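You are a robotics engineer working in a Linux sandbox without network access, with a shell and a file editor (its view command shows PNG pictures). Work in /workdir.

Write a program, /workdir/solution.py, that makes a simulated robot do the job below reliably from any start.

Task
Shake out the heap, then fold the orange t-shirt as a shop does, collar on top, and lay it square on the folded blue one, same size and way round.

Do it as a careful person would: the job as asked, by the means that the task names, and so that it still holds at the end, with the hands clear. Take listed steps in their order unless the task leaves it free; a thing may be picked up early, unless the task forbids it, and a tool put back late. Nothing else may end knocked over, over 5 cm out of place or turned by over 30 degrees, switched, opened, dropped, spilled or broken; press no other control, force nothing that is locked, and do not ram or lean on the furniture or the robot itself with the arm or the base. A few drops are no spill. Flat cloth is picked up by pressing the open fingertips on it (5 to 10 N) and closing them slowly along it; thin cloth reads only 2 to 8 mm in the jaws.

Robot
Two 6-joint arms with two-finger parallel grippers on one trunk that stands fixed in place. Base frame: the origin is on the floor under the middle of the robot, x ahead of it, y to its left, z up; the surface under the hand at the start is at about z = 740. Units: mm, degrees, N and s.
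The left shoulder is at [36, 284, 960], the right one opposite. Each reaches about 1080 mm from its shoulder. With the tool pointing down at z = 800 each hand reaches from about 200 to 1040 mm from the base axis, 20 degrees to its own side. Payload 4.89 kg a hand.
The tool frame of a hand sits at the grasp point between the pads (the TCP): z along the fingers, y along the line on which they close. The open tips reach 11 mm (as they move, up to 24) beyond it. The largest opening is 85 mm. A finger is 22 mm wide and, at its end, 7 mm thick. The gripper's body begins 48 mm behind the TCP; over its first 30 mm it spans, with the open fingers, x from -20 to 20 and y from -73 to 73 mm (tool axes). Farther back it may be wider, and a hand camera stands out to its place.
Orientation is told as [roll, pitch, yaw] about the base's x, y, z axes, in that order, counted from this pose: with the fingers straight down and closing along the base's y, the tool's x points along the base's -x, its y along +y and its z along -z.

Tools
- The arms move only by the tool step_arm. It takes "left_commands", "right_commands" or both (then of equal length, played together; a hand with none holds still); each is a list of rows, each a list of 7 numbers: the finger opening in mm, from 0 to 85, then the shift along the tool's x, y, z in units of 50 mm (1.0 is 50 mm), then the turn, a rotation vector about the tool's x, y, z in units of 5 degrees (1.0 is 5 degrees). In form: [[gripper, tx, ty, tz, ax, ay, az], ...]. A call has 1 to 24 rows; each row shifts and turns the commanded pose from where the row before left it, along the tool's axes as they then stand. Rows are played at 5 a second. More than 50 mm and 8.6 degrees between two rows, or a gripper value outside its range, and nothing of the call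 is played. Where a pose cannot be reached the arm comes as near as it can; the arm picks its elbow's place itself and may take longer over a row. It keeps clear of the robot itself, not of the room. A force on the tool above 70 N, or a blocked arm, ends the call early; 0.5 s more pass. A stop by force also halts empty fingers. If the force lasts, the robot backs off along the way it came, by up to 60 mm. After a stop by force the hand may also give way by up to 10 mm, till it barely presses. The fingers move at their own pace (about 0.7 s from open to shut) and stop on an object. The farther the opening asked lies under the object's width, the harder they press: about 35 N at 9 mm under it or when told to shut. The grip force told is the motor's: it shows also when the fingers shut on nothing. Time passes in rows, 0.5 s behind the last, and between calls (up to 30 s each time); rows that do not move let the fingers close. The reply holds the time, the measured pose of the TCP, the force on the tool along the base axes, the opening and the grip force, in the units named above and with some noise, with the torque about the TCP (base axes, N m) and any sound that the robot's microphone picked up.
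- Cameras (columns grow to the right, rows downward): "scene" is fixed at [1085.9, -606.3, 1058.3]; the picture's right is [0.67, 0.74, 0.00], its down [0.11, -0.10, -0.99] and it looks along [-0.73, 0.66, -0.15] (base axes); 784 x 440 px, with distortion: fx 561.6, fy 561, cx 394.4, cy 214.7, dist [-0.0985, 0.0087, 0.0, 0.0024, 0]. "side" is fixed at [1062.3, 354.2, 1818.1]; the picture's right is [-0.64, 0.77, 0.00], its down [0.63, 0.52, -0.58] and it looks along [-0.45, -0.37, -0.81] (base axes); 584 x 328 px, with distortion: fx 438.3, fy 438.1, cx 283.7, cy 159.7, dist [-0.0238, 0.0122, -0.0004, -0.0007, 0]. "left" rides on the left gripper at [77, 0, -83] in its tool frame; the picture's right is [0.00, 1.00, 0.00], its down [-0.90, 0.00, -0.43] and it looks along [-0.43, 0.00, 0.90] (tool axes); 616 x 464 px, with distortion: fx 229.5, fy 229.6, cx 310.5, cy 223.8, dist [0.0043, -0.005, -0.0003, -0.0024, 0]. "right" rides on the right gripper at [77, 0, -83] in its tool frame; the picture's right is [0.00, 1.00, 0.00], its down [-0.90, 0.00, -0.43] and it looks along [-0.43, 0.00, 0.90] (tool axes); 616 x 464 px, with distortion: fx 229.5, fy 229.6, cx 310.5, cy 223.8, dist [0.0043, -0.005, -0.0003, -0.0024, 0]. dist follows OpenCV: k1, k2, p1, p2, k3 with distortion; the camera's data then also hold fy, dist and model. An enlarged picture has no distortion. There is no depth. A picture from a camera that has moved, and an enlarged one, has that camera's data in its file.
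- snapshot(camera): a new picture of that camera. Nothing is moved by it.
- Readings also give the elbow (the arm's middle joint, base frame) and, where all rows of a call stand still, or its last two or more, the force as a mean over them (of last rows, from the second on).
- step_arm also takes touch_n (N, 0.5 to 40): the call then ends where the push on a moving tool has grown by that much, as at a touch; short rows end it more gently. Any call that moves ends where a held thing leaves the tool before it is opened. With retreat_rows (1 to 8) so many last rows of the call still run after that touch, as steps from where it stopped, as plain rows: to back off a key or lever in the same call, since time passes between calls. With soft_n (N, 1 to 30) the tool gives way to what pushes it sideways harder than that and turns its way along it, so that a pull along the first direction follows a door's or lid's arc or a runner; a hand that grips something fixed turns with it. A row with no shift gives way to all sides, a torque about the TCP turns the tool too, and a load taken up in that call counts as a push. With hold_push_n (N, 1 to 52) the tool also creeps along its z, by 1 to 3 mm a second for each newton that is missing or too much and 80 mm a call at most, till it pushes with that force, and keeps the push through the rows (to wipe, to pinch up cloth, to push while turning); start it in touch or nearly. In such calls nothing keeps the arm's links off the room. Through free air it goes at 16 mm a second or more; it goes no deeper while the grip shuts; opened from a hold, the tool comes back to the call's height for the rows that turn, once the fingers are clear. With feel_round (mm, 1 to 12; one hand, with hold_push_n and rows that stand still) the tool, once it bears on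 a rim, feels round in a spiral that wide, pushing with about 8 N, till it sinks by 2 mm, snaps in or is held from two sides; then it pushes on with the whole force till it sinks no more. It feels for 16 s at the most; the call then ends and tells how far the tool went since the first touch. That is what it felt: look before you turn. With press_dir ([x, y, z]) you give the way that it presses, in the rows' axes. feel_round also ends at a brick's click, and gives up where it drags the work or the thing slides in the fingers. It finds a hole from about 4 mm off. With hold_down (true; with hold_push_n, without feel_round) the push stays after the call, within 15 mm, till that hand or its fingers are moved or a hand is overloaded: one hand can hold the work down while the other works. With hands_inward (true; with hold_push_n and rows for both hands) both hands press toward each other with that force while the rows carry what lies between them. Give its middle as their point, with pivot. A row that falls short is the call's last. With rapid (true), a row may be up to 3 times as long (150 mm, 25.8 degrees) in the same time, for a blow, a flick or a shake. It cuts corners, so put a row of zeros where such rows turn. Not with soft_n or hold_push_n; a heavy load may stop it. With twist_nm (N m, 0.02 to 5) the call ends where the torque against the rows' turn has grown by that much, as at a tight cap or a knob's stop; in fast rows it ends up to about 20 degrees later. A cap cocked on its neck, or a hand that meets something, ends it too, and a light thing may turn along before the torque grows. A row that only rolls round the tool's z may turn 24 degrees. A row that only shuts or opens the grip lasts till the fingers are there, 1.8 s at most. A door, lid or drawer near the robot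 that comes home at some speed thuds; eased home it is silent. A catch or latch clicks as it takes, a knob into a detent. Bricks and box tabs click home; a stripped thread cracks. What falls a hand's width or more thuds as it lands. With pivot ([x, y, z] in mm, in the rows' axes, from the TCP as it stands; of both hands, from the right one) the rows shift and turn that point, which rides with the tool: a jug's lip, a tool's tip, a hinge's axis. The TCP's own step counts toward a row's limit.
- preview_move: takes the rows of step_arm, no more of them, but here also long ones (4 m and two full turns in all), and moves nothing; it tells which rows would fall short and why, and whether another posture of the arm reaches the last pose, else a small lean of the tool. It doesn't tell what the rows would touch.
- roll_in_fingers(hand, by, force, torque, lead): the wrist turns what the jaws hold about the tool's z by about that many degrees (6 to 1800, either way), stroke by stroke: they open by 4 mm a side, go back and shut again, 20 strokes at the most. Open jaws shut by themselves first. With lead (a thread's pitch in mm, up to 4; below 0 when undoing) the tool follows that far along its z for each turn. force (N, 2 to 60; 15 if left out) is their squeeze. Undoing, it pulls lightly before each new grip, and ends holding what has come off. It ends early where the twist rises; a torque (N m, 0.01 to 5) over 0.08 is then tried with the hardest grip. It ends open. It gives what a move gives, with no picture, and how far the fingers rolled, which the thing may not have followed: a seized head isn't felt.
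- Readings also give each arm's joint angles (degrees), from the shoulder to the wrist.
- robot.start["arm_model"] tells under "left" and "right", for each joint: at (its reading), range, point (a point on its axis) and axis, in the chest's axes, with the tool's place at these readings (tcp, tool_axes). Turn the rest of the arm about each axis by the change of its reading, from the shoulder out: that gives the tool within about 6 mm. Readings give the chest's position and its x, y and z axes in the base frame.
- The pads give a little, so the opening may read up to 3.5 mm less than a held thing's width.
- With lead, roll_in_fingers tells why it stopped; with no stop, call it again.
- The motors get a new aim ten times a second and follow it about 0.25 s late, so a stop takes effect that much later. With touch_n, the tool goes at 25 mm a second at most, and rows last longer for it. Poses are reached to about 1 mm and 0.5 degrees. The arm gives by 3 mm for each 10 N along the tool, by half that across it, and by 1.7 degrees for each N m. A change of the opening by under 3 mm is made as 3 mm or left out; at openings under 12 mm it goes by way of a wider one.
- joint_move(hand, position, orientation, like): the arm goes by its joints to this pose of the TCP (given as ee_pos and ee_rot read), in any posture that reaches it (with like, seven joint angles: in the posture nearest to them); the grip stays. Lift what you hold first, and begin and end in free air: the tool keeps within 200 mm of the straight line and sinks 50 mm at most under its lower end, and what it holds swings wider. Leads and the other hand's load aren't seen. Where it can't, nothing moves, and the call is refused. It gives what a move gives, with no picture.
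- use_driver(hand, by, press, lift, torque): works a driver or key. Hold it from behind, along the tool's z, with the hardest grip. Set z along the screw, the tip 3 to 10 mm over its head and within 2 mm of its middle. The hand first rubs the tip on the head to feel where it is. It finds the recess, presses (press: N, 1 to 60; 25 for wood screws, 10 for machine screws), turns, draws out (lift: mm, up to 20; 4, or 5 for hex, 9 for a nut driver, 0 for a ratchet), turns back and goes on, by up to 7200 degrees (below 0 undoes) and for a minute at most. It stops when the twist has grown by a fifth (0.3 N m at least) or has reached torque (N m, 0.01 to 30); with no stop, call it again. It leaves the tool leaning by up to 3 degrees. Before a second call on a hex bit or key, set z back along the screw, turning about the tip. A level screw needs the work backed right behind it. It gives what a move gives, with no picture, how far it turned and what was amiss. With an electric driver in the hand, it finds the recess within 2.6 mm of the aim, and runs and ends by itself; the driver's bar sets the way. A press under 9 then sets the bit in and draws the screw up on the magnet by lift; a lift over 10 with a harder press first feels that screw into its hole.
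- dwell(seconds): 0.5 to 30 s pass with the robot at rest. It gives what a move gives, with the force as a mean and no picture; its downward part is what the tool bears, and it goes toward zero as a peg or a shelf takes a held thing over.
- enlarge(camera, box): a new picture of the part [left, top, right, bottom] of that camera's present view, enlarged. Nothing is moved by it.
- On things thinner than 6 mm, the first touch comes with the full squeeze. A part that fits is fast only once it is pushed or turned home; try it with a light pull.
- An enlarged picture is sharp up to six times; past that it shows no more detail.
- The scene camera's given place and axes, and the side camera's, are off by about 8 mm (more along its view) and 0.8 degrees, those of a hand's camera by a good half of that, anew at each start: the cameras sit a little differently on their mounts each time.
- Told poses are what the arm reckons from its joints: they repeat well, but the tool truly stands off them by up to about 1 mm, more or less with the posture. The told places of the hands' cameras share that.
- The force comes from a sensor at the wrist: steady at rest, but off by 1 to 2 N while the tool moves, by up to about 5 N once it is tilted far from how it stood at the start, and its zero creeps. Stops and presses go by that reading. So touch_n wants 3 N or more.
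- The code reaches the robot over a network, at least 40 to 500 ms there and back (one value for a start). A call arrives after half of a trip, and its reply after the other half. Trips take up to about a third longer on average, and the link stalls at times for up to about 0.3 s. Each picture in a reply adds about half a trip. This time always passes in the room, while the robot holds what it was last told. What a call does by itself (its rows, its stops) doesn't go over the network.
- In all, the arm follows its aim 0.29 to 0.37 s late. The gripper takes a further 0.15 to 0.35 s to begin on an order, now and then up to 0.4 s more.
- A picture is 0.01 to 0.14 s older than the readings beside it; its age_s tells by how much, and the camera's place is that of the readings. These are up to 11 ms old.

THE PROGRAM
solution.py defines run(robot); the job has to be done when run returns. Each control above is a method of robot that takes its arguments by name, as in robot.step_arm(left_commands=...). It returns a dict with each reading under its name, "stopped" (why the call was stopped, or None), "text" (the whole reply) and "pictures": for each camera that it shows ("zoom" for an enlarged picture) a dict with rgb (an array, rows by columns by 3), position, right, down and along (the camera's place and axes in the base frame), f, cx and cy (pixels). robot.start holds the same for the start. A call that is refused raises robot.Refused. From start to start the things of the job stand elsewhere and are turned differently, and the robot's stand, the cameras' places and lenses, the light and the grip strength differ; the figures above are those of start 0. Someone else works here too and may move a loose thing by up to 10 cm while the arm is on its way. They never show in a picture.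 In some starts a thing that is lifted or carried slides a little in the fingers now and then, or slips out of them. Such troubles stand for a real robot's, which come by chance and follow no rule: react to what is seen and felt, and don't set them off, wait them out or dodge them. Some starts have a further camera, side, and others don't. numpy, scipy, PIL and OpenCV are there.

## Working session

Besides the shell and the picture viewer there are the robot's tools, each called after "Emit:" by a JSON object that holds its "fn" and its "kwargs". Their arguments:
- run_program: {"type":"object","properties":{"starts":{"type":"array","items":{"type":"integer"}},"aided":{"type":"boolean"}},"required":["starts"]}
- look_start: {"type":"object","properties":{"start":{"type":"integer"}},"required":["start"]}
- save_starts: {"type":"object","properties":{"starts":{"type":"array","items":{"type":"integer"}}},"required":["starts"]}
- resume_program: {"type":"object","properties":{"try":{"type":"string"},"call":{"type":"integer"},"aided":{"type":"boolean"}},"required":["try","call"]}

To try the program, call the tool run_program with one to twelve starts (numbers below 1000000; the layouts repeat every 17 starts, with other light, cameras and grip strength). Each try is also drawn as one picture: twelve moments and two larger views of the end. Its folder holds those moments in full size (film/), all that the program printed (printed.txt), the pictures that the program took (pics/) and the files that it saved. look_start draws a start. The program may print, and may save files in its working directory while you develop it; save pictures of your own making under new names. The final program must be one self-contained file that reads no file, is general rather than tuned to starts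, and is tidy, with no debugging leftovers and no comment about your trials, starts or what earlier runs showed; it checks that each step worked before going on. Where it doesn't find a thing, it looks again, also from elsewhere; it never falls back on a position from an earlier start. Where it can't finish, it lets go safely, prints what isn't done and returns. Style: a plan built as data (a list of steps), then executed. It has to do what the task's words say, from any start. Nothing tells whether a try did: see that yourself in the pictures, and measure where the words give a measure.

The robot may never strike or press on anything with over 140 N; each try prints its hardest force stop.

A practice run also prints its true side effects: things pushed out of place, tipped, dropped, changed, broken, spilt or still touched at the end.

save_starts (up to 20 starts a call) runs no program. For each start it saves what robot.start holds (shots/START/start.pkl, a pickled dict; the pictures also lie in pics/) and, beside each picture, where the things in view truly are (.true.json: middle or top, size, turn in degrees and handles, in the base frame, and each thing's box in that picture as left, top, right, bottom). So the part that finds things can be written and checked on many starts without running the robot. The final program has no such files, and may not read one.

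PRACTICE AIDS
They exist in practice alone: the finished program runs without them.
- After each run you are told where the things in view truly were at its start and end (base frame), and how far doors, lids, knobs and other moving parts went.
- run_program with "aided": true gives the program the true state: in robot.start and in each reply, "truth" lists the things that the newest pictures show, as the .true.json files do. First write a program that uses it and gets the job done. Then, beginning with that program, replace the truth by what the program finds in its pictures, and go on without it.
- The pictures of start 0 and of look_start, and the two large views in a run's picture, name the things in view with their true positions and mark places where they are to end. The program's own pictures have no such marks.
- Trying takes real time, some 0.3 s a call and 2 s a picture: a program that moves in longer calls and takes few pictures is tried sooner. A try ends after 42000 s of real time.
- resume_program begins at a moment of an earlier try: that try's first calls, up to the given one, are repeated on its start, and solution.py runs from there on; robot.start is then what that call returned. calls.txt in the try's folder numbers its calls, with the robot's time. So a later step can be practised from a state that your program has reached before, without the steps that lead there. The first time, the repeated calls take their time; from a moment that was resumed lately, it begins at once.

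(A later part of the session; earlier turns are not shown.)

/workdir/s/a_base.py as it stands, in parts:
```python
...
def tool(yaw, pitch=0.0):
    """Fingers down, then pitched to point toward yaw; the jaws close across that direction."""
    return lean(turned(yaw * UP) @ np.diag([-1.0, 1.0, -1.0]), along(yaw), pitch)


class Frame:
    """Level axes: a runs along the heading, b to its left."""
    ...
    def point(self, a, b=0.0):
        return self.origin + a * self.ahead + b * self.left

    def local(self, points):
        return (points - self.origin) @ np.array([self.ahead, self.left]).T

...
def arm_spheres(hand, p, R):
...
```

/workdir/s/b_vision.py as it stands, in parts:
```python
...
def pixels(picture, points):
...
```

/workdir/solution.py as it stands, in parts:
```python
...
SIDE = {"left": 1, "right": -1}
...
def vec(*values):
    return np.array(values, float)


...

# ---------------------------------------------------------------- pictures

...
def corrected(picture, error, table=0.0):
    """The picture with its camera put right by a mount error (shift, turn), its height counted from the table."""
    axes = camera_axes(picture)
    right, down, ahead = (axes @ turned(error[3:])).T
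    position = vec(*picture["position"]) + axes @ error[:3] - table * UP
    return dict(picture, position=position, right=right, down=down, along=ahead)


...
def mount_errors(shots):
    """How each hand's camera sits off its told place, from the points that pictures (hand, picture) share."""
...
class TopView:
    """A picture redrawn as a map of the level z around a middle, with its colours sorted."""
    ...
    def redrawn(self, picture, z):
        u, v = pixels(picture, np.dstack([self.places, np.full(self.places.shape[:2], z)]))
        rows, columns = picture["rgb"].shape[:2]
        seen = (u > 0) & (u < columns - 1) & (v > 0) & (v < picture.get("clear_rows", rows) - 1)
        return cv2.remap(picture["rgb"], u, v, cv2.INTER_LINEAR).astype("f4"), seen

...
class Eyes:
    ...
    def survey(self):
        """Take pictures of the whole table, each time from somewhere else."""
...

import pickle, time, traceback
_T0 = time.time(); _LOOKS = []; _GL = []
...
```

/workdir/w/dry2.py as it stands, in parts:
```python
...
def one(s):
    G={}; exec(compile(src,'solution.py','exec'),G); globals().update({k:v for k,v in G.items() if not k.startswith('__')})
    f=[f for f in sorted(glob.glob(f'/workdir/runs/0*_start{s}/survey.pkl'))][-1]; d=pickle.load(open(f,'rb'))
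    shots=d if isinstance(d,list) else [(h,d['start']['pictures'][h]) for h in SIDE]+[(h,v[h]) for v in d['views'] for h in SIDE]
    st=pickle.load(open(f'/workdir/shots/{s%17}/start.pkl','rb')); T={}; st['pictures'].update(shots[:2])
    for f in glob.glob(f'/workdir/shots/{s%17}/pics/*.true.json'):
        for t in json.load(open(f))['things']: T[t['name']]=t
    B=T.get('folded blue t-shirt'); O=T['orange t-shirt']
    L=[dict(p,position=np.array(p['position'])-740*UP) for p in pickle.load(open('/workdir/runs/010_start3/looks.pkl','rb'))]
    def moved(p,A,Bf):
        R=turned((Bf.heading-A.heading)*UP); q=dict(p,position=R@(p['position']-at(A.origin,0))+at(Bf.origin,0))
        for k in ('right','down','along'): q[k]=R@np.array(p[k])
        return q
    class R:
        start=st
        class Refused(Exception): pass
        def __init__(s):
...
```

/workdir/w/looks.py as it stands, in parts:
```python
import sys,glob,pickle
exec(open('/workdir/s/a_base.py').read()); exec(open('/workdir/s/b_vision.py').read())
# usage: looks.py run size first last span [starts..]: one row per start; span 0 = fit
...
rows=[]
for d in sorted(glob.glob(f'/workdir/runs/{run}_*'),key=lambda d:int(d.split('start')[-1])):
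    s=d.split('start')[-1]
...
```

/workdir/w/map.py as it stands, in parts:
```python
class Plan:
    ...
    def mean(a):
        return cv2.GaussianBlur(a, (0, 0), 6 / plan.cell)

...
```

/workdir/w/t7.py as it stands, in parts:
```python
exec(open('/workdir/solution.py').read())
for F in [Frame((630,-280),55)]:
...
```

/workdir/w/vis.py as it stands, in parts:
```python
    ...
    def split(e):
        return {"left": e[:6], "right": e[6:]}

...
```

View /workdir/w/o.jpg

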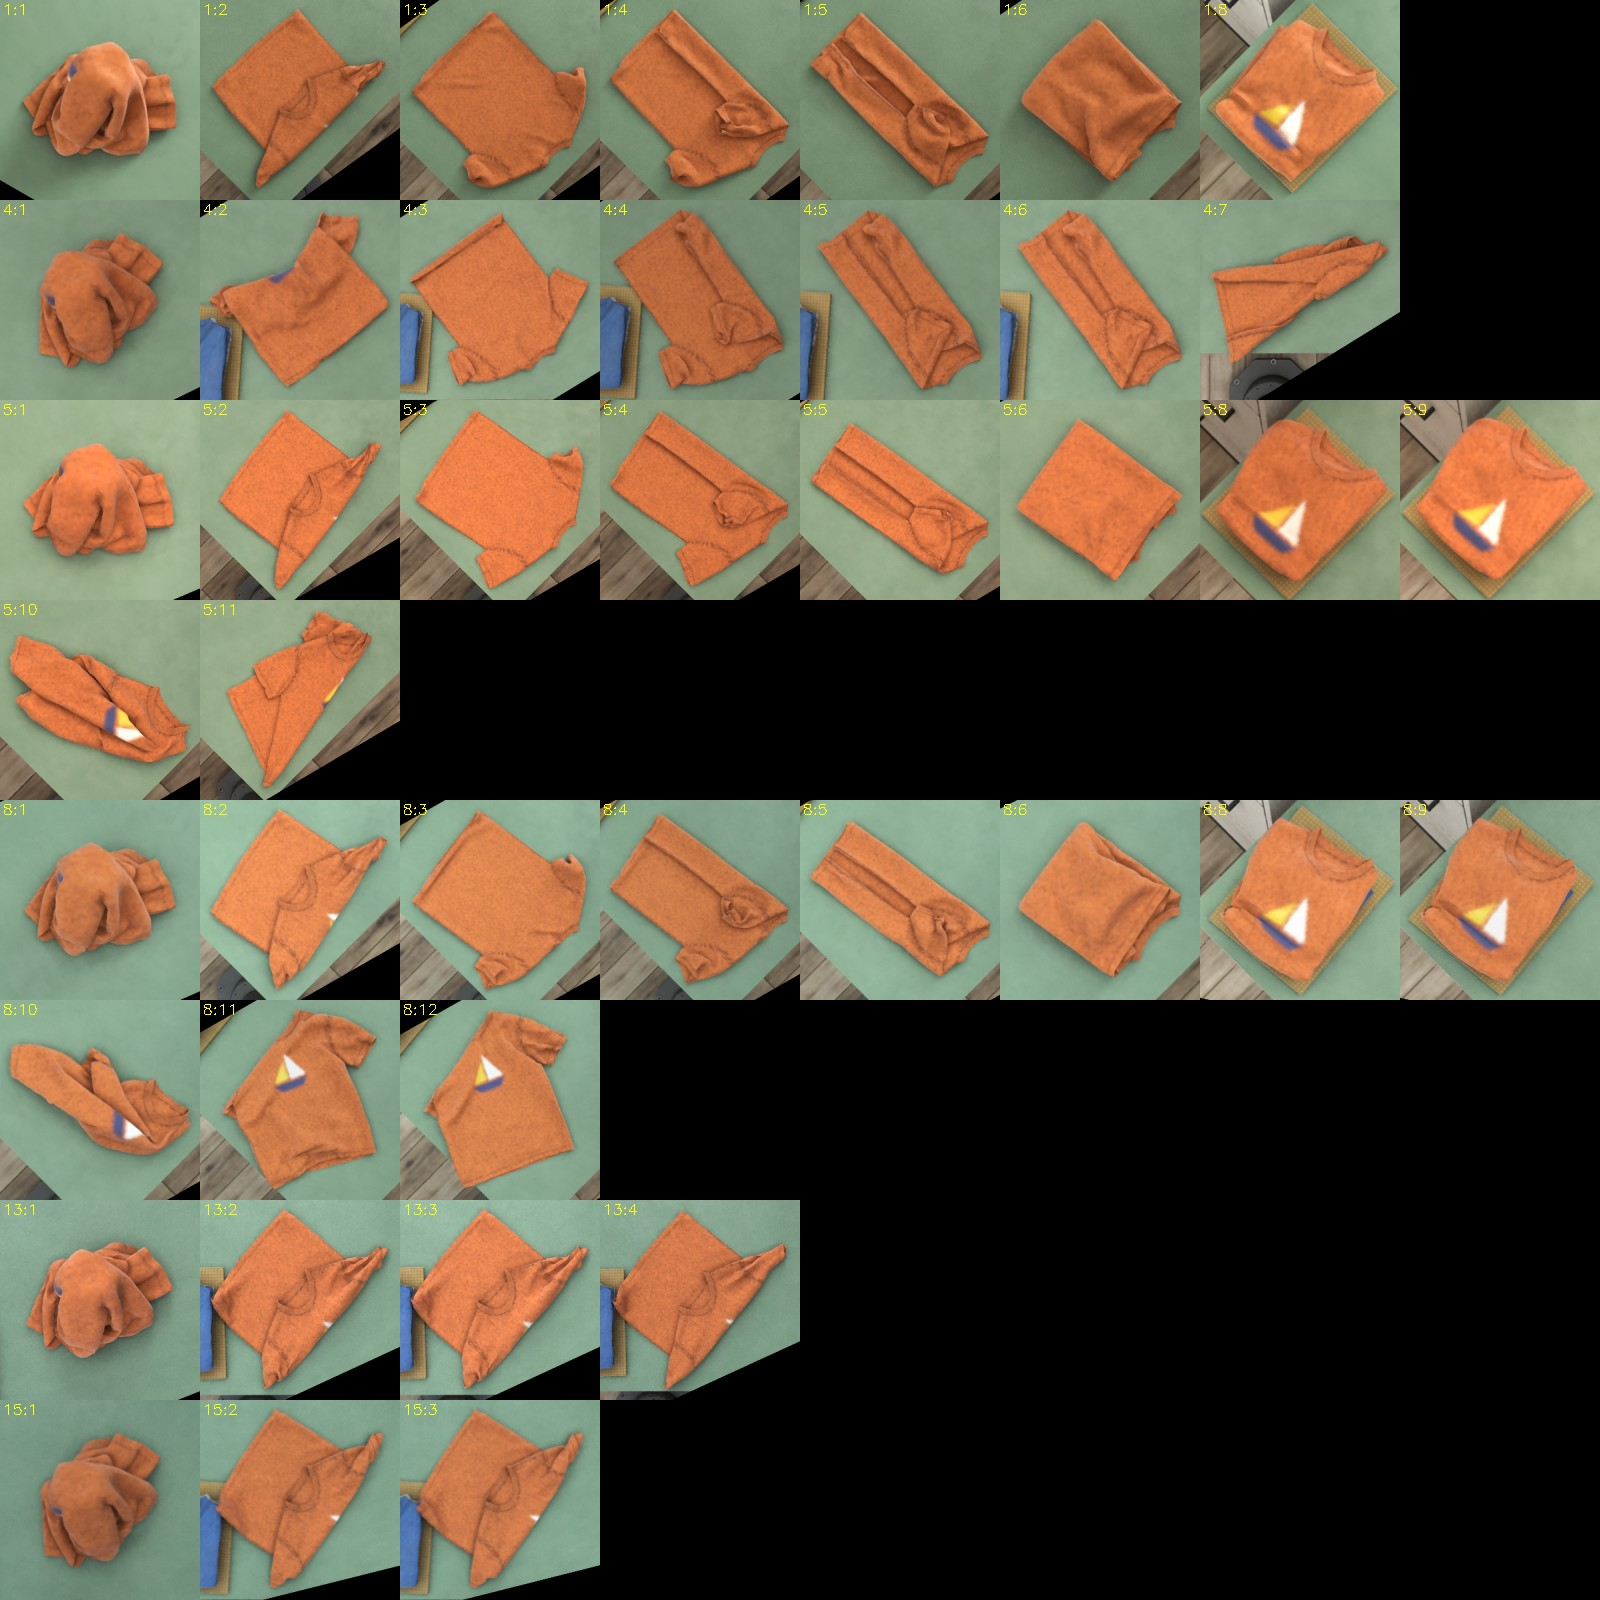

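```bash
cd /workdir && grep -A6 "STEP fold up the hem" runs/012_start4/log.txt | cut -c1-330; echo; grep -A14 "STEP spread the shirt" runs/012_start15/log.txt | cut -c1-330; grep "^LOOK 2" runs/012_start*/log.txt | cut -c1-520; ls runs/012_start4 runs/012_start4/film
```

```text
STEP fold up the hem
  98s w1059 n7  |l [824, 131, 150] [0, -32, -54] F[1, 1, 0] w34.0 |r [899, 29, 151] [-4, 26, 140] F[0, 1, -1] w33.7
   glance 0 0 seen 1.0
   glance 0 0 seen 0.67
  100s w1069 n6 stopped in row 5 (left hand): the arm was blocked (forearm on somethin |l [824, 130, 39] [0, -32, -54] F[1, 1, 0] w30.3 |r [898, 30, 35] [-1, 24, 141] F[1, 0, -1] w33.7
  TROUBLE Spoilt the arms did not get there (stopped in row 5 (left hand): the arm was blocked (forearm on something outside); the commanded pose is now the measured one)
  101s w1074 n2  |l [824, 130, 40] [0, -32, -54] F[1, 1, 0] w40.1 |r [898, 29, 35] [-1, 24, 141] F[0, 1, -1] w40.5

STEP spread the shirt
  52s w506 n8  |l [550, -146, 149] [0, 0, -30] F[0, 0, 0] w28.0 |r [767, -278, 150] [0, 0, 149] F[0, 0, 0] w28.4
   glance 46 0 seen 1.0
   glance 0 0 seen 1.0
  53s w519 n6 stopped in row 4 (left hand): the force on the tool passed its limit a |l [553, -150, 47] [0, 0, -31] F[-3, 2, 5] w28.0 |r [768, -277, 45] [0, 0, 149] F[0, 0, 0] w28.4
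  TROUBLE Spoilt the arms did not get there (stopped in row 4 (left hand): the force on the tool passed its limit at 99 N (the readings are from after the stop); the commanded pose is now the measured one)
  55s w544 n2  |l [553, -151, 47] [0, 0, -31] F[0, 1, 0] w40.0 |r [769, -279, 44] [0, 0, 149] F[0, 0, 0] w40.4
  57s w553 n1  |l [554, -150, 170] [0, 0, -31] F[0, 0, 0] w40.0 |r [769, -279, 168] [0, 0, 149] F[0, 1, 0] w40.4
STEP shake out the heap
  60s w560 n8  |l [420, 599, 423] [0, 0, 0] F[1, 0, 0] w85.2 |r [667, -273, 526] [0, 5, 14] F[0, 0, 0] w85.2
LOOK 3 orange z 3.0 area 95221 print 81 whole True box [ 597.4 -317.8] -33.7 475x288 {'centre': [571.0, -352.0, 748.0], 'corners': [[344.0, -280.0, 745.0], [731.0, -552.0, 747.0], [793.0, -280.0, 752.0], [548.0, -143.0, 799.0]], 'own_corners': [[548.0, -143.0, 799.0], [784.0, -277.0, 744.0], [721.0, -542.0, 753.0], [362.0, -275.
  64s w572 n9  |l [360, -281, 150] [0, 0, -35] F[0, 0, 0] w30.0 |r [717, -536, 149] [0, 0, 144] F[0, 1, 0] w29.6
   glance 0 0 seen 1.0
   glance 0 0 seen 1.0
  66s w608 n6  |l [361, -280, 2] [0, 0, -35] F[1, 1, 5] w4.0 |r [717, -534, 1] [0, 0, 145] F[-1, -1, 6] w4.0
runs/012_start1/log.txt:LOOK 2 orange z 3.0 area 103362 print 6 whole True box [568.5 -68. ] 133.6 489x303 {'centre': [537.0, -104.0, 747.0], 'corners': [[302.0, 9.0, 754.0], [635.0, -335.0, 746.0], [783.0, -98.0, 747.0], [577.0, 137.0, 743.0]], 'own_corners': [[577.0, 137.0, 743.0], [783.0, -98.0, 747.0], [625.0, -319.0, 750.0], [321.0, 8.0, 752.0]], 'neck': [548.0, -94.0, 746.0], 'lies_open': 0.69, 'top_z': 770.0}
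runs/012_start13/log.txt:LOOK 2 orange z 3.0 area 93283 print 61 whole True box [ 632.4 -175.4] 139.8 461x282 {'centre': [596.0, -203.0, 748.0], 'corners': [[381.0, -115.0, 750.0], [724.0, -425.0, 745.0], [825.0, -163.0, 752.0], [602.0, 7.0, 791.0]], 'own_corners': [[602.0, 7.0, 791.0], [819.0, -160.0, 743.0], [718.0, -408.0, 754.0], [397.0, -131.0, 758.0]], 'neck': [631.0, -185.0, 746.0], 'lies_open': 0.63, 'top_z': 798.0}
runs/012_start15/log.txt:LOOK 2 orange z 3.0 area 95285 print 75 whole True box [ 597.  -317.9] -33.5 475x288 {'centre': [571.0, -352.0, 748.0], 'corners': [[344.0, -280.0, 745.0], [731.0, -552.0, 747.0], [793.0, -280.0, 752.0], [548.0, -141.0, 792.0]], 'own_corners': [[548.0, -141.0, 792.0], [784.0, -277.0, 744.0], [721.0, -542.0, 753.0], [362.0, -275.0, 749.0]], 'neck': [607.0, -333.0, 748.0], 'lies_open': 0.65, 'top_z': 800.0}
runs/012_start4/log.txt:LOOK 2 orange z 3.0 area 83060 print 3 whole True box [738.8 -30.2] -53.0 402x285 {'centre': [743.0, 1.0, 752.0], 'corners': [[524.0, 26.0, 742.0], [712.0, -210.0, 751.0], [926.0, -140.0, 750.0], [725.0, 209.0, 746.0]], 'own_corners': [[524.0, 26.0, 742.0], [714.0, -201.0, 742.0], [914.0, -140.0, 741.0], [716.0, 182.0, 747.0]], 'neck': [738.0, -3.0, 742.0], 'lies_open': 0.55, 'top_z': 791.0}
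runs/012_start5/log.txt:LOOK 2 orange z 3.0 area 101774 print 5 whole True box [ 611.1 -107.8] 143.9 493x299 {'centre': [589.0, -151.0, 746.0], 'corners': [[583.0, 93.0, 742.0], [338.0, -78.0, 750.0], [732.0, -361.0, 743.0], [831.0, -100.0, 745.0]], 'own_corners': [[583.0, 93.0, 742.0], [831.0, -100.0, 745.0], [727.0, -342.0, 749.0], [359.0, -69.0, 749.0]], 'neck': [603.0, -136.0, 748.0], 'lies_open': 0.69, 'top_z': 769.0}
runs/012_start8/log.txt:LOOK 2 orange z 3.0 area 94792 print 69 whole True box [ 568.1 -150.9] 145.6 463x284 {'centre': [538.0, -183.0, 747.0], 'corners': [[505.0, 52.0, 743.0], [311.0, -118.0, 749.0], [683.0, -393.0, 748.0], [761.0, -121.0, 742.0]], 'own_corners': [[505.0, 52.0, 743.0], [761.0, -121.0, 742.0], [674.0, -381.0, 751.0], [334.0, -126.0, 758.0]], 'neck': [571.0, -163.0, 746.0], 'lies_open': 0.64, 'top_z': 769.0}
runs/012_start4:
calls.txt
film
film.png
log.txt
looks.pkl
pics
printed.txt
solution.py
survey.pkl

runs/012_start4/film:
00_0s.png
01_12s.png
02_24s.png
03_35s.png
04_50s.png
05_62s.png
06_73s.png
07_84s.png
08_95s.png
09_107s.png
10_122s.png
11_131s.png
```

View /workdir/runs/012_start4/film.png

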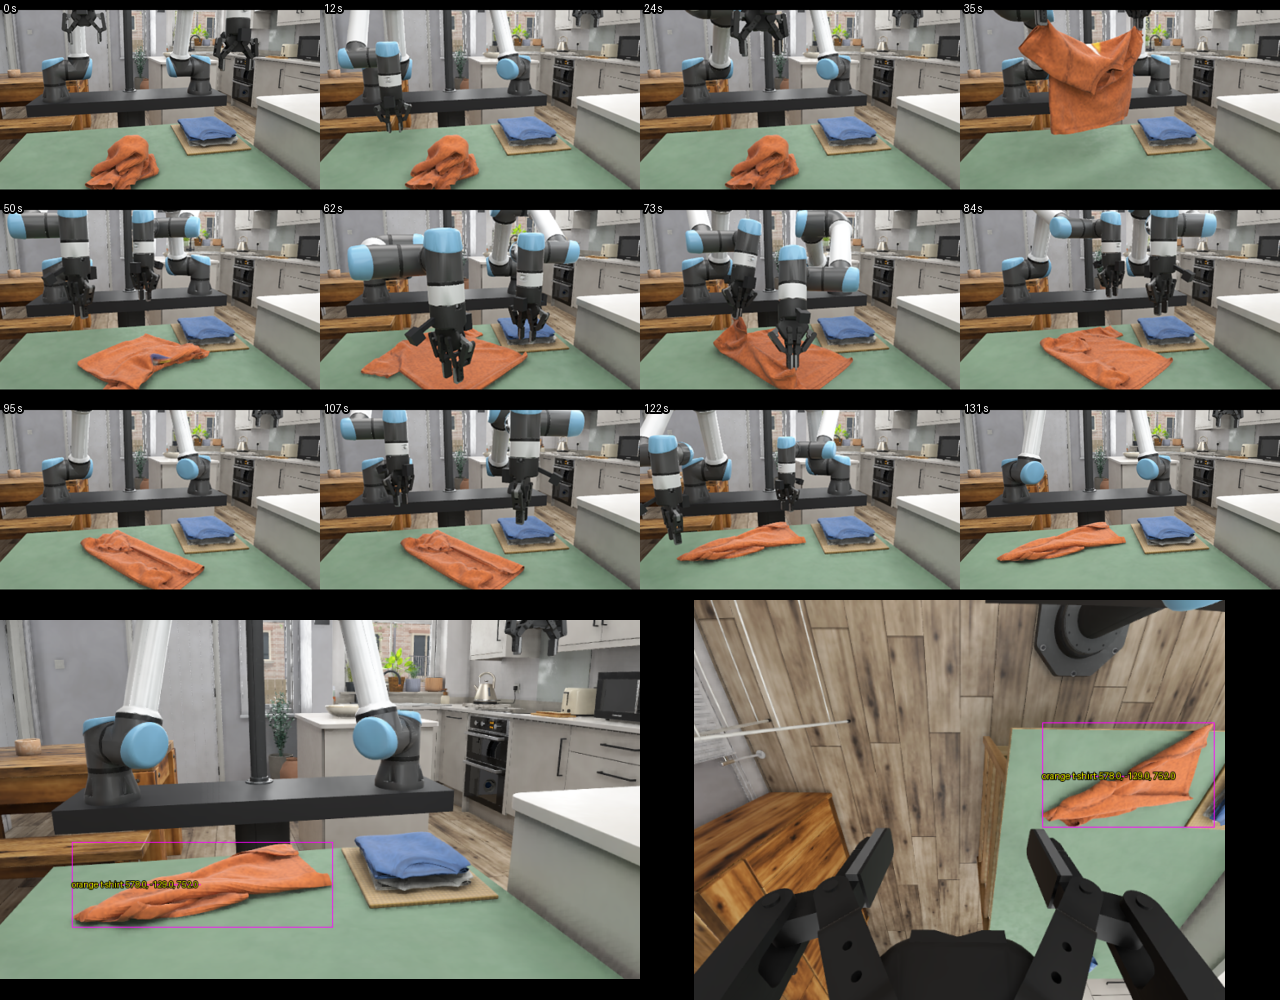

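```bash
cd /workdir && cat > w/maps.py <<'E'
import sys,pickle,glob
exec(open('/workdir/solution.py').read().split('import pickle, time')[0])
def load(s):
    f=sorted(glob.glob(f'/workdir/runs/0*_start{s}/survey.pkl'))[-1]; d=pickle.load(open(f,'rb'))
    shots=d if isinstance(d,list) else [(h,d['start']['pictures'][h]) for h in SIDE]+[(h,v[h]) for v in d['views'] for h in SIDE]
    e=mount_errors(shots); return [dict(corrected(p,e[h],740),clear_rows=258) for h,p in shots[2:]]
if __name__=='__main__':
  rows=[]
  for s in sys.argv[1:]:
    P=load(s); row=[]
    for z in (0,160):
        ms=[TopView(p,vec(750,50),800,z,4.) for p in P]
        rgb=(sum(m.redrawn(m.picture,z)[0]*m.seen[...,None] for m in ms)/np.maximum(sum(m.seen*1 for m in ms),1)[...,None]).astype('u1')
        pl=ms[0].places
        rgb[((pl[...,0]+2)%200<4)&((pl[...,1]+2)%20<8)|((pl[...,1]+2)%200<4)&((pl[...,0]+2)%20<8)]=(255,0,0)
        im=np.ascontiguousarray(rgb.transpose(1,0,2)[::-1,::-1]); cv2.putText(im,f'{s} z{z}',(2,14),0,.5,(255,255,0),1); row.append(im)
    rows.append(np.vstack(row))
  cv2.imwrite('/workdir/w/o.jpg',np.hstack(rows)[:,:,::-1])
E
python w/maps.py 15 13 4 5
```

```text
(no output)
```

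View /workdir/w/o.jpg

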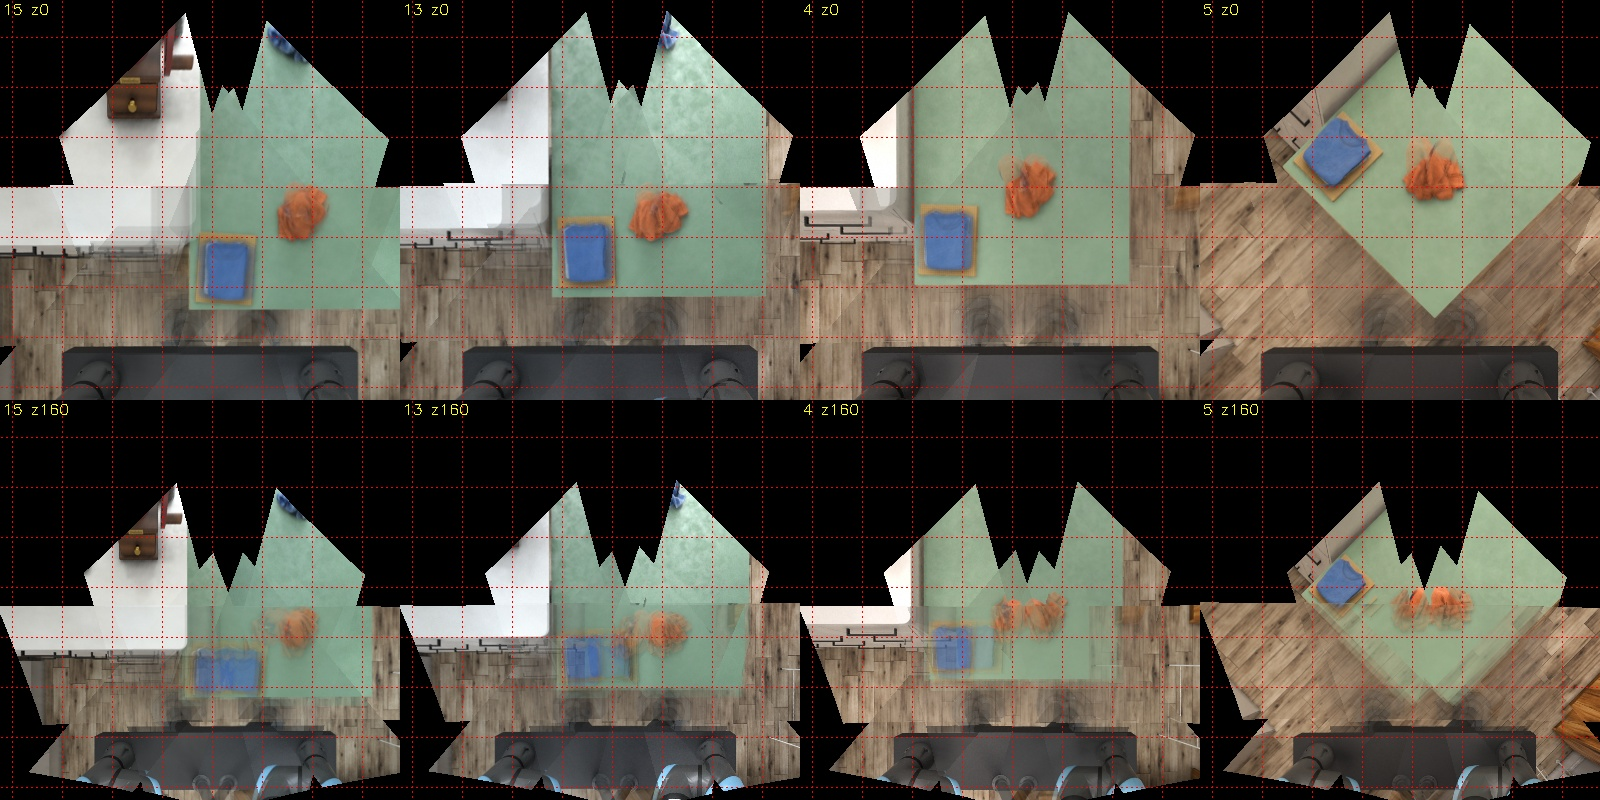

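```bash
cd /workdir && cat > w/t8.py <<'E'
import sys; sys.path.insert(0,'w')
from maps import *
import json
R=Rotation.from_euler('xyz',[0,-32,-54],degrees=True).as_matrix()@tool(0)
p,r=arm_spheres('left',vec(824,130,39),R); print(np.c_[p,r].round()[6:24])
# counter height by agreement of its edge in several views
P=load(15)
for z in range(130,200,10):
    out=[]
    for p in P:
        v=TopView(p,vec(680,100),120,z,1.); rgb,seen=v.redrawn(p,z); g=rgb.min(2)
        col=g[:,100:140].mean(1); ok=seen[:,100:140].all(1)
        if ok[60:180].all(): d=np.diff(col[60:180]); out.append(int(np.argmax(d))+60-20)
    print(z,out)
for s in range(17):
    T={}
    for f in glob.glob(f'/workdir/shots/{s}/pics/*.true.json'):
        for t in json.load(open(f))['things']: T[t['name']]=t
    print(s,{k[:11]:(t['centre'],t.get('yaw')) for k,t in T.items() if k[:6] in('orange','folded','coffee') and 'white' not in k})
E
python w/t8.py
```

```text
[[378. 397. 501.  48.]
 [434. 393. 446.  48.]
 [490. 389. 392.  48.]
 [546. 385. 337.  48.]
 [602. 381. 282.  48.]
 [658. 377. 227.  48.]
 [658. 377. 227.  52.]
 [656. 352. 227.  52.]
 [654. 327. 227.  52.]
 [652. 301. 227.  52.]
 [650. 276. 227.  52.]
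 [649. 251. 227.  52.]
 [649. 251. 227.  52.]
 [667. 249. 235.  52.]
 [686. 248. 242.  52.]
 [704. 247. 250.  52.]
 [723. 245. 257.  52.]
 [741. 244. 265.  52.]]
130 [88, 92, 95, 133]
140 [91, 94, 96, 125]
150 [95, 96, 97, 116]
160 [98, 98, 99, 107]
170 [101, 101, 100, 99]
180 [105, 103, 101, 91]
190 [108, 105, 102, 82]
0 {'orange t-sh': ([742.0, -9.0, 772.0], None), 'folded blue': ([786.0, 262.0, 779.0], -135.0)}
1 {'orange t-sh': ([781.0, 4.0, 772.0], None), 'folded blue': ([830.0, 360.0, 779.0], -134.0)}
2 {'orange t-sh': ([621.0, -122.0, 772.0], None), 'folded blue': ([429.0, 191.0, 779.0], -85.0)}
3 {'orange t-sh': ([626.0, -50.0, 772.0], None), 'folded blue': ([474.0, 240.0, 779.0], -91.0), 'coffee mill': ([970.0, 496.0, 1023.0], None)}
4 {'orange t-sh': ([776.0, -64.0, 772.0], None), 'folded blue': ([581.0, 248.0, 779.0], -91.0), 'coffee mill': ([1070.0, 496.0, 1023.0], None)}
5 {'orange t-sh': ([826.0, -89.0, 772.0], None)}
6 {'orange t-sh': ([820.0, -109.0, 772.0], None), 'folded blue': ([872.0, 254.0, 779.0], -137.0)}
7 {'orange t-sh': ([768.0, -96.0, 772.0], None), 'folded blue': ([837.0, 290.0, 779.0], -133.0)}
8 {'orange t-sh': ([767.0, -97.0, 772.0], None)}
9 {'orange t-sh': ([793.0, -91.0, 772.0], None), 'folded blue': ([842.0, 283.0, 779.0], -134.0)}
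10 {'orange t-sh': ([556.0, -78.0, 772.0], None), 'folded blue': ([395.0, 245.0, 779.0], -89.0), 'coffee mill': ([870.0, 496.0, 1023.0], None)}
11 {'orange t-sh': ([603.0, -207.0, 772.0], None), 'folded blue': ([415.0, 95.0, 779.0], -90.0), 'coffee mill': ([920.0, 346.0, 1023.0], None)}
12 {'orange t-sh': ([784.0, -49.0, 772.0], None), 'folded blue': ([860.0, 323.0, 779.0], -130.0)}
13 {'orange t-sh': ([679.0, -181.0, 772.0], None), 'folded blue': ([536.0, 96.0, 779.0], -88.0)}
14 {'orange t-sh': ([570.0, -87.0, 772.0], None), 'folded blue': ([395.0, 245.0, 779.0], -89.0)}
15 {'orange t-sh': ([688.0, -353.0, 772.0], None), 'folded blue': ([469.0, -59.0, 779.0], -93.0)}
16 {'orange t-sh': ([790.0, 21.0, 772.0], None), 'folded blue': ([877.0, 389.0, 779.0], -134.0)}
```

```bash
cd /workdir && python w/looks.py 011 260 2 8 0 32 30 21; for s in 32 30 21; do echo == $s; grep "^LOOK\|^STEP\|TROUBLE\|table" runs/011_start$s/log.txt | cut -c1-90 | head -22; done; grep -n "def fold_side" -A42 runs/011_start32/solution.py | head -70
```

```text
== 32
STEP look round
LOOK 0 blue z 40.0 area 35783 print 0 whole True box [467.4 -58.9] -1.3 218x178 {'centre':
  table 740.1150839902253 work [ 670. -360.] 45 pile [467.40814209 -58.895401  ] -1.256614
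STEP shake out the heap
LOOK 1 orange z 3.0 area 29858 print 46 whole True box [ 689.9 -352. ] 142.1 243x165 {'cen
LOOK 2 orange z 3.0 area 93837 print 87 whole True box [ 627.1 -395.3] -48.3 459x284 {'cen
STEP spread the shirt
LOOK 3 orange z 3.0 area 136609 print 9 whole True box [ 692.6 -352.4] 32.7 438x416 {'cent
STEP lay it face down
STEP fold in the far side
LOOK 4 orange z 3.0 area 104185 print 4 whole True box [ 652.9 -312.7] 33.5 416x311 {'cent
LOOK 5 orange z 3.0 area 100504 print 4 whole True box [ 634.6 -303.2] -140.5 418x307 {'ce
STEP fold in the near side
LOOK 6 orange z 3.0 area 68593 print 0 whole True box [ 668.4 -346.3] -138.3 421x178 {'cen
STEP fold up the hem
LOOK 7 orange z 12.0 area 35581 print 0 whole True box [ 597.3 -410.6] -139.4 214x181 {'ce
STEP lay it on the pile
LOOK 8 blue z 40.0 area 35787 print 0 whole True box [467.2 -58.4] -1.8 217x178 {'centre':
STEP square it up
LOOK 9 orange z 52.0 area 41157 print 3425 whole True box [457.6 -54.4] -1.2 230x204 {'cen
  TROUBLE Spoilt the shirt lies untidy on the pile, 230 by 204 mm
STEP shake out the heap
== 30
STEP look round
LOOK 0 blue z 42.0 area 35986 print 0 whole True box [535.9  96.9] 3.4 218x179 {'centre': 
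  table 739.6151936521902 work [ 690. -240.] 45 pile [535.89782715  96.9183197 ] 3.3988299
STEP shake out the heap
LOOK 1 orange z 3.0 area 29694 print 59 whole True box [ 679.6 -178.9] 115.3 242x164 {'cen
LOOK 2 orange z 3.0 area 99236 print 2 whole True box [ 673.4 -257.4] -47.0 485x292 {'cent
STEP spread the shirt
LOOK 3 orange z 3.0 area 133928 print 8 whole True box [ 691.3 -228.5] -45.0 449x423 {'cen
STEP lay it face down
STEP fold in the far side
LOOK 4 orange z 3.0 area 109585 print 8 whole True box [ 675.8 -194.4] -148.5 399x331 {'ce
LOOK 5 orange z 3.0 area 104971 print 10 whole True box [ 659.3 -184.7] -141.3 414x324 {'c
  TROUBLE Spoilt the fold lies 26 mm off
STEP spread the shirt
LOOK 6 orange z 3.0 area 104970 print 11 whole True box [ 659.6 -184.6] -141.4 414x324 {'c
  TROUBLE Spoilt the hem does not show
STEP shake out the heap
LOOK 7 orange z 3.0 area 104970 print 8 whole True box [ 659.5 -184.7] -141.4 414x324 {'ce
LOOK 8 orange z 3.0 area 87994 print 0 whole True box [ 651.8 -270.6] 136.0 485x268 {'cent
STEP spread the shirt
LOOK 9 orange z 3.0 area 131575 print 3224 whole True box [ 693.1 -224.5] -43.6 469x407 {'
  TROUBLE Missed the shirt does not lie flat
== 21
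STEP look round
LOOK 0 blue z 44.0 area 35419 print 0 whole True box [580.7 248.7] 0.0 216x177 {'centre': 
  table 740.2150108821188 work [ 690. -160.] 25 pile [580.71514893 248.74810791] 0.0 (215.
STEP shake out the heap
LOOK 1 orange z 3.0 area 31212 print 66 whole True box [777.9 -62.7] 150.9 235x184 {'centr
LOOK 2 orange z 3.0 area 100367 print 5 whole True box [ 658.8 -174.6] 113.3 485x299 {'cen
STEP spread the shirt
LOOK 3 orange z 3.0 area 142306 print 10 whole True box [ 692.  -149.9] -67.4 470x432 {'ce
STEP lay it face down
STEP fold in the far side
LOOK 4 orange z 3.0 area 111112 print 6 whole True box [ 679.3 -112.9] -170.4 413x330 {'ce
  TROUBLE Spoilt the fold lies 76 mm off
STEP spread the shirt
LOOK 5 orange z 3.0 area 111255 print 2 whole True box [ 678.6 -110.5] -169.5 413x329 {'ce
  TROUBLE Spoilt the hem does not show
STEP shake out the heap
LOOK 6 orange z 3.0 area 111248 print 4 whole True box [ 678.6 -111.4] -169.9 413x329 {'ce
LOOK 7 orange z 3.0 area 96650 print 82 whole True box [ 636.2 -154.8] -61.0 527x291 {'cen
  TROUBLE Spoilt the hem does not show yet
STEP shake out the heap
LOOK 8 orange z 3.0 area 96711 print 81 whole True box [ 636.2 -154.9] -61.0 527x292 {'cen
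LOOK 9 orange z 3.0 area 58139 print 12 whole True box [ 607.8 -198.3] -66.6 484x196 {'cen
997:def fold_side(job, side):
998-    """Fold one side in with its sleeve; what stays outside is pinched again."""
999-    def fold_line(a):
1000-        """How far out the fold belongs. The hem's end is made narrower, as it will spread under the rest."""
1001-        width = job.pile.wide + np.interp(a, (-300, -20), (-6, -14))
1002-        return width / 2 if side < 0 else job.shirt().sides(job.axis, a, 20)[0] + width + 3
1003-
1004-    def outside(place):
1005-        a, b = job.axis.local(place)
1006-        return side * b - fold_line(a)
1007-
1008-    def landing(place):
1009-        on_top = 20 + 4 * side if job.axis.local(place)[0] < -200 else 14
1010-        return at(place - side * (2 * outside(place) - 10) * job.axis.left, on_top)
1011-
1012-    for rounds_left in (3, 2, 1, 0):
1013-        shirt = job.shirt()
1014-        if abs(shirt.extent(job.axis) - (-LENGTH, 15)).max() > 28:
1015-            raise Spoilt("the shirt has shifted")
1016-        places = {hand: place for hand, place in side_places(job, side).items() if outside(place) > 14}
1017-        grips = places and rounds_left and side_grips(job, places)
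1018-        if not grips:
1019-            break
1020-        landings = {hand: landing(grip.place) for hand, grip in grips.items()}
1021-        job.take(grips, 28)
1022-        fold_over(job.arms, landings, bow=0.9, roll=30, opening=22)
1023-    worst = max(abs((side * shirt.sides(job.axis, a)).max() - fold_line(a)) for a in range(-25, -350, -40))
1024-    if worst > 20:
1025-        raise Spoilt(f"the fold lies {worst:.0f} mm off")
1026-
1027-
1028-def misfit(job, box, slack=0.0):
1029-    return max(abs(box.long + slack - job.pile.long), abs(box.wide + slack / 2 - job.pile.wide))
1030-
1031-
1032-def fold_hem(job):
1033-    """Fold the hem up to the shoulders."""
1034-    shirt = job.shirt()
1035-    strip, long, _ = shirt.box(job.axis.heading)
1036-    if abs(long - LENGTH - 15) > 35:
1037-        raise Spoilt("the shirt does not lie as a strip")
1038-    fold = job.pile.long - 10 - long / 2
1039-    end = np.mean([shirt.extent(strip, side * PARCEL_HALF, 10)[1] for side in SIDE.values()]) - 12
```

View /workdir/w/o.jpg

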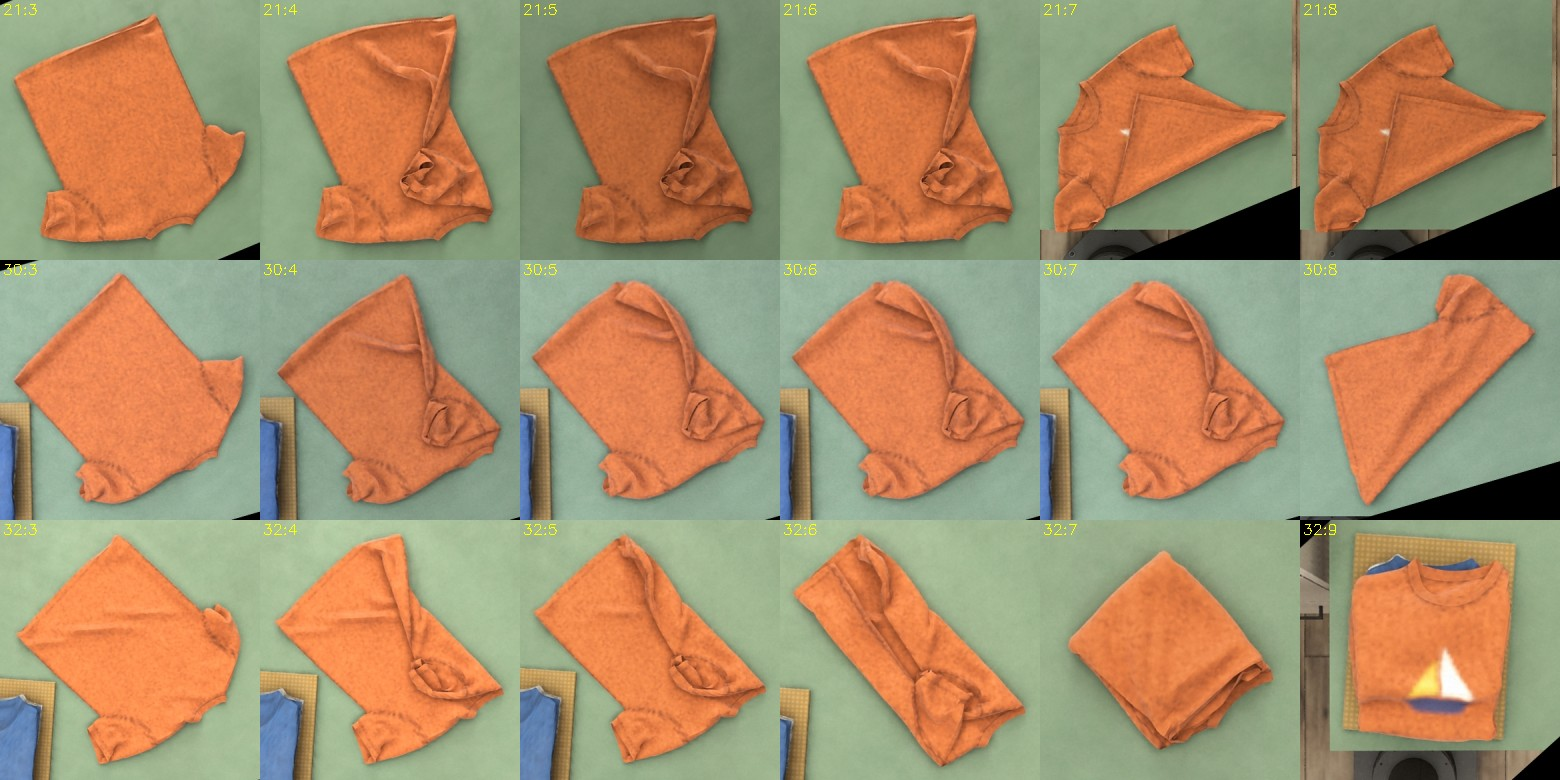

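```bash
cd /workdir && cat > w/fin.py <<'E'
# fin.py RUN [starts]: the package before the transfer and on the pile, in the pile's frame, with true boxes
import sys,glob,pickle,re,ast
exec(open('/workdir/s/a_base.py').read()); exec(open('/workdir/s/b_vision.py').read())
run=sys.argv[1]; only=sys.argv[2:]; cols=[]; N=264; S=330
def draw(p,F,z,boxes,txt):
    g=np.linspace(S/2,-S/2,N*2); A,B=np.meshgrid(g,g,indexing='ij'); xy=F.origin+A[...,None]*F.ahead+B[...,None]*F.left
    u,v=pixels(p,np.dstack([xy,np.full(A.shape,740+z)])); im=cv2.resize(cv2.remap(p['rgb'],u,v,cv2.INTER_LINEAR),(N,N),interpolation=cv2.INTER_AREA)
    for c,col in boxes: cv2.polylines(im,[((S/2-F.local(c))[:,::-1]*N/S*8).astype('i4')],True,col,1,cv2.LINE_AA,3)
    cv2.putText(im,txt,(2,14),0,.5,(255,255,0),1); return im
for d in sorted(glob.glob(f'/workdir/runs/{run}_*'),key=lambda d:int(d.split('start')[-1])):
    s=d.split('start')[-1]
    if only and s not in only: continue
    L=pickle.load(open(d+'/looks.pkl','rb')); step=None; rec={}; blue=None
    for l in open(d+'/log.txt'):
        if l.startswith('STEP'): step=l[5:].strip()
        if l.startswith('LOOK'):
            m=re.match(r'LOOK (\d+) (\w+) z (\S+).*box \[\s*(\S+)\s+(\S+)\s*\] (\S+) (\d+)x(\d+) (.*)',l); t=ast.literal_eval(m[9]) if m[9][0]=='{' else None
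            e=(int(m[1]),Frame((float(m[4]),float(m[5])),float(m[6])),t,f'{m[7]}x{m[8]}')
            if m[2]=='blue': blue=e
            elif 'square it up' not in rec or step=='square it up' and 'back' not in rec: rec[step]=e; rec['pile']=blue
            else: rec['back']=1
    if 'square it up' not in rec: continue
    b=rec['pile']; P=Frame(b[2]['centre'],b[2]['yaw']+90) if b[2] else b[1]
    nom=np.array([P.point(a*114.5,c*94.5) for a,c in((1,1),(1,-1),(-1,-1),(-1,1))]); col=[]
    for k,z in (('fold in the near side',8),('fold up the hem',15),('square it up',66)):
        if k not in rec: continue
        i,F,t,sz=rec[k]; bx=[]; msg=f'{s} {k[-8:]} seen {sz}'
        if k=='square it up': F=P; bx=[(nom,(0,255,255))]
        if t:
            c=np.array(t['corners'])[:,:2]; bx.append((c,(255,255,255))); q=F.local(c); e=np.linalg.norm(c-np.roll(c,1,0),axis=1)
            msg+=f" true {max(e):.0f}x{min(e):.0f} top {t['top_z']-740:.0f}"
            if k=='square it up': msg+=f" corners {q.round().astype(int).tolist()} own {F.local(np.array(t['own_corners'])[:,:2]).round().astype(int).tolist()} neck {F.local(np.array(t['neck'][:2])).round()}"
        print(msg)
        if k!='fold in the near side': col.append(draw(L[i],F,z,bx,s))
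    cols.append(np.vstack(col))
cv2.imwrite('/workdir/w/o.jpg',np.hstack(cols)[:,:,::-1],[1,92])
E
python w/fin.py 012; grep -A40 "STEP lay it on the pile" runs/012_start8/log.txt | head -14 | cut -c1-220
```

```text
1 ear side seen 444x180 true 414x165 top 35
1  the hem seen 222x187 true 200x166 top 39
1 re it up seen 233x207 true 212x169 top 85 corners [[-116, 87], [-114, -82], [98, -93], [88, 96]] own [[67, 102], [69, -36], [23, 45], [36, -7]] neck [101.  -2.]
5 ear side seen 441x180 true 417x161 top 32
5  the hem seen 220x182 true 212x175 top 37
5 re it up seen 236x218 true 209x170 top 84 corners [[-107, 84], [-102, -86], [107, -90], [75, 110]] own [[70, 102], [94, -63], [32, 26], [65, 16]] neck [104.  -4.]
8 ear side seen 438x179 true 415x169 top 42
8  the hem seen 221x180 true 205x171 top 50
8 re it up seen 237x200 true 214x178 top 87 corners [[-105, 91], [-107, -87], [107, -77], [78, 112]] own [[42, 118], [41, -17], [4, 52], [37, 14]] neck [106.  -2.]
STEP lay it on the pile
  115s w1175 n6  |l [873, 345, 339] [0, -4, -11] F[0, -1, 0] w85.2 |r [419, -599, 422] [0, 0, 0] F[0, 0, 0] w85.2
  116s w1179 n3  |l [855, 259, 339] [0, -4, -11] F[0, -1, 0] w85.2 |r [420, -599, 422] [0, 0, 0] F[1, 0, 0] w85.2
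LOOK 7 blue z 46.0 area 35225 print 0 whole True box [859.3 258.1] -37.9 215x178 {'centre': [862.0, 255.0, 779.0], 'yaw': -128.0}
  119s w1186 n8  |l [550, -55, 150] [0, -6, -37] F[0, -1, 0] w50.4 |r [650, -131, 150] [0, -16, 143] F[1, 0, 0] w50.4
   glance 0 0 seen 1.0
   glance 0 0 seen 1.0
  122s w1235 n6  |l [550, -56, 8] [0, -6, -37] F[-1, -2, 10] w7.6 |r [651, -131, 9] [0, -16, 143] F[1, 0, 10] w7.2
  129s w1437 n24  |l [996, 194, 298] [19, 22, -118] F[-2, -2, 0] w6.0 |r [927, 90, 297] [-1, -40, 58] F[0, 2, -1] w6.0
  130s w1468 n1  |l [1022, 209, 299] [22, 28, -119] F[-3, -3, 1] w6.0 |r [945, 109, 296] [0, -44, 52] F[0, 2, -2] w6.0
  133s w1591 n12  |l [830, 362, 66] [0, -6, -128] F[0, -1, 1] w5.6 |r [750, 261, 66] [0, -16, 52] F[1, 0, 1] w6.0
  136s w1656 n4  |l [815, 373, 153] [0, -6, -128] F[0, 0, -1] w35.6 |r [736, 274, 151] [0, -18, 52] F[0, 0, 0] w36.0
STEP square it up
  139s w1669 n9  |l [854, 258, 349] [0, -4, -12] F[0, 0, -1] w84.8 |r [420, -601, 418] [0, 0, 0] F[0, 0, 0] w85.2
```

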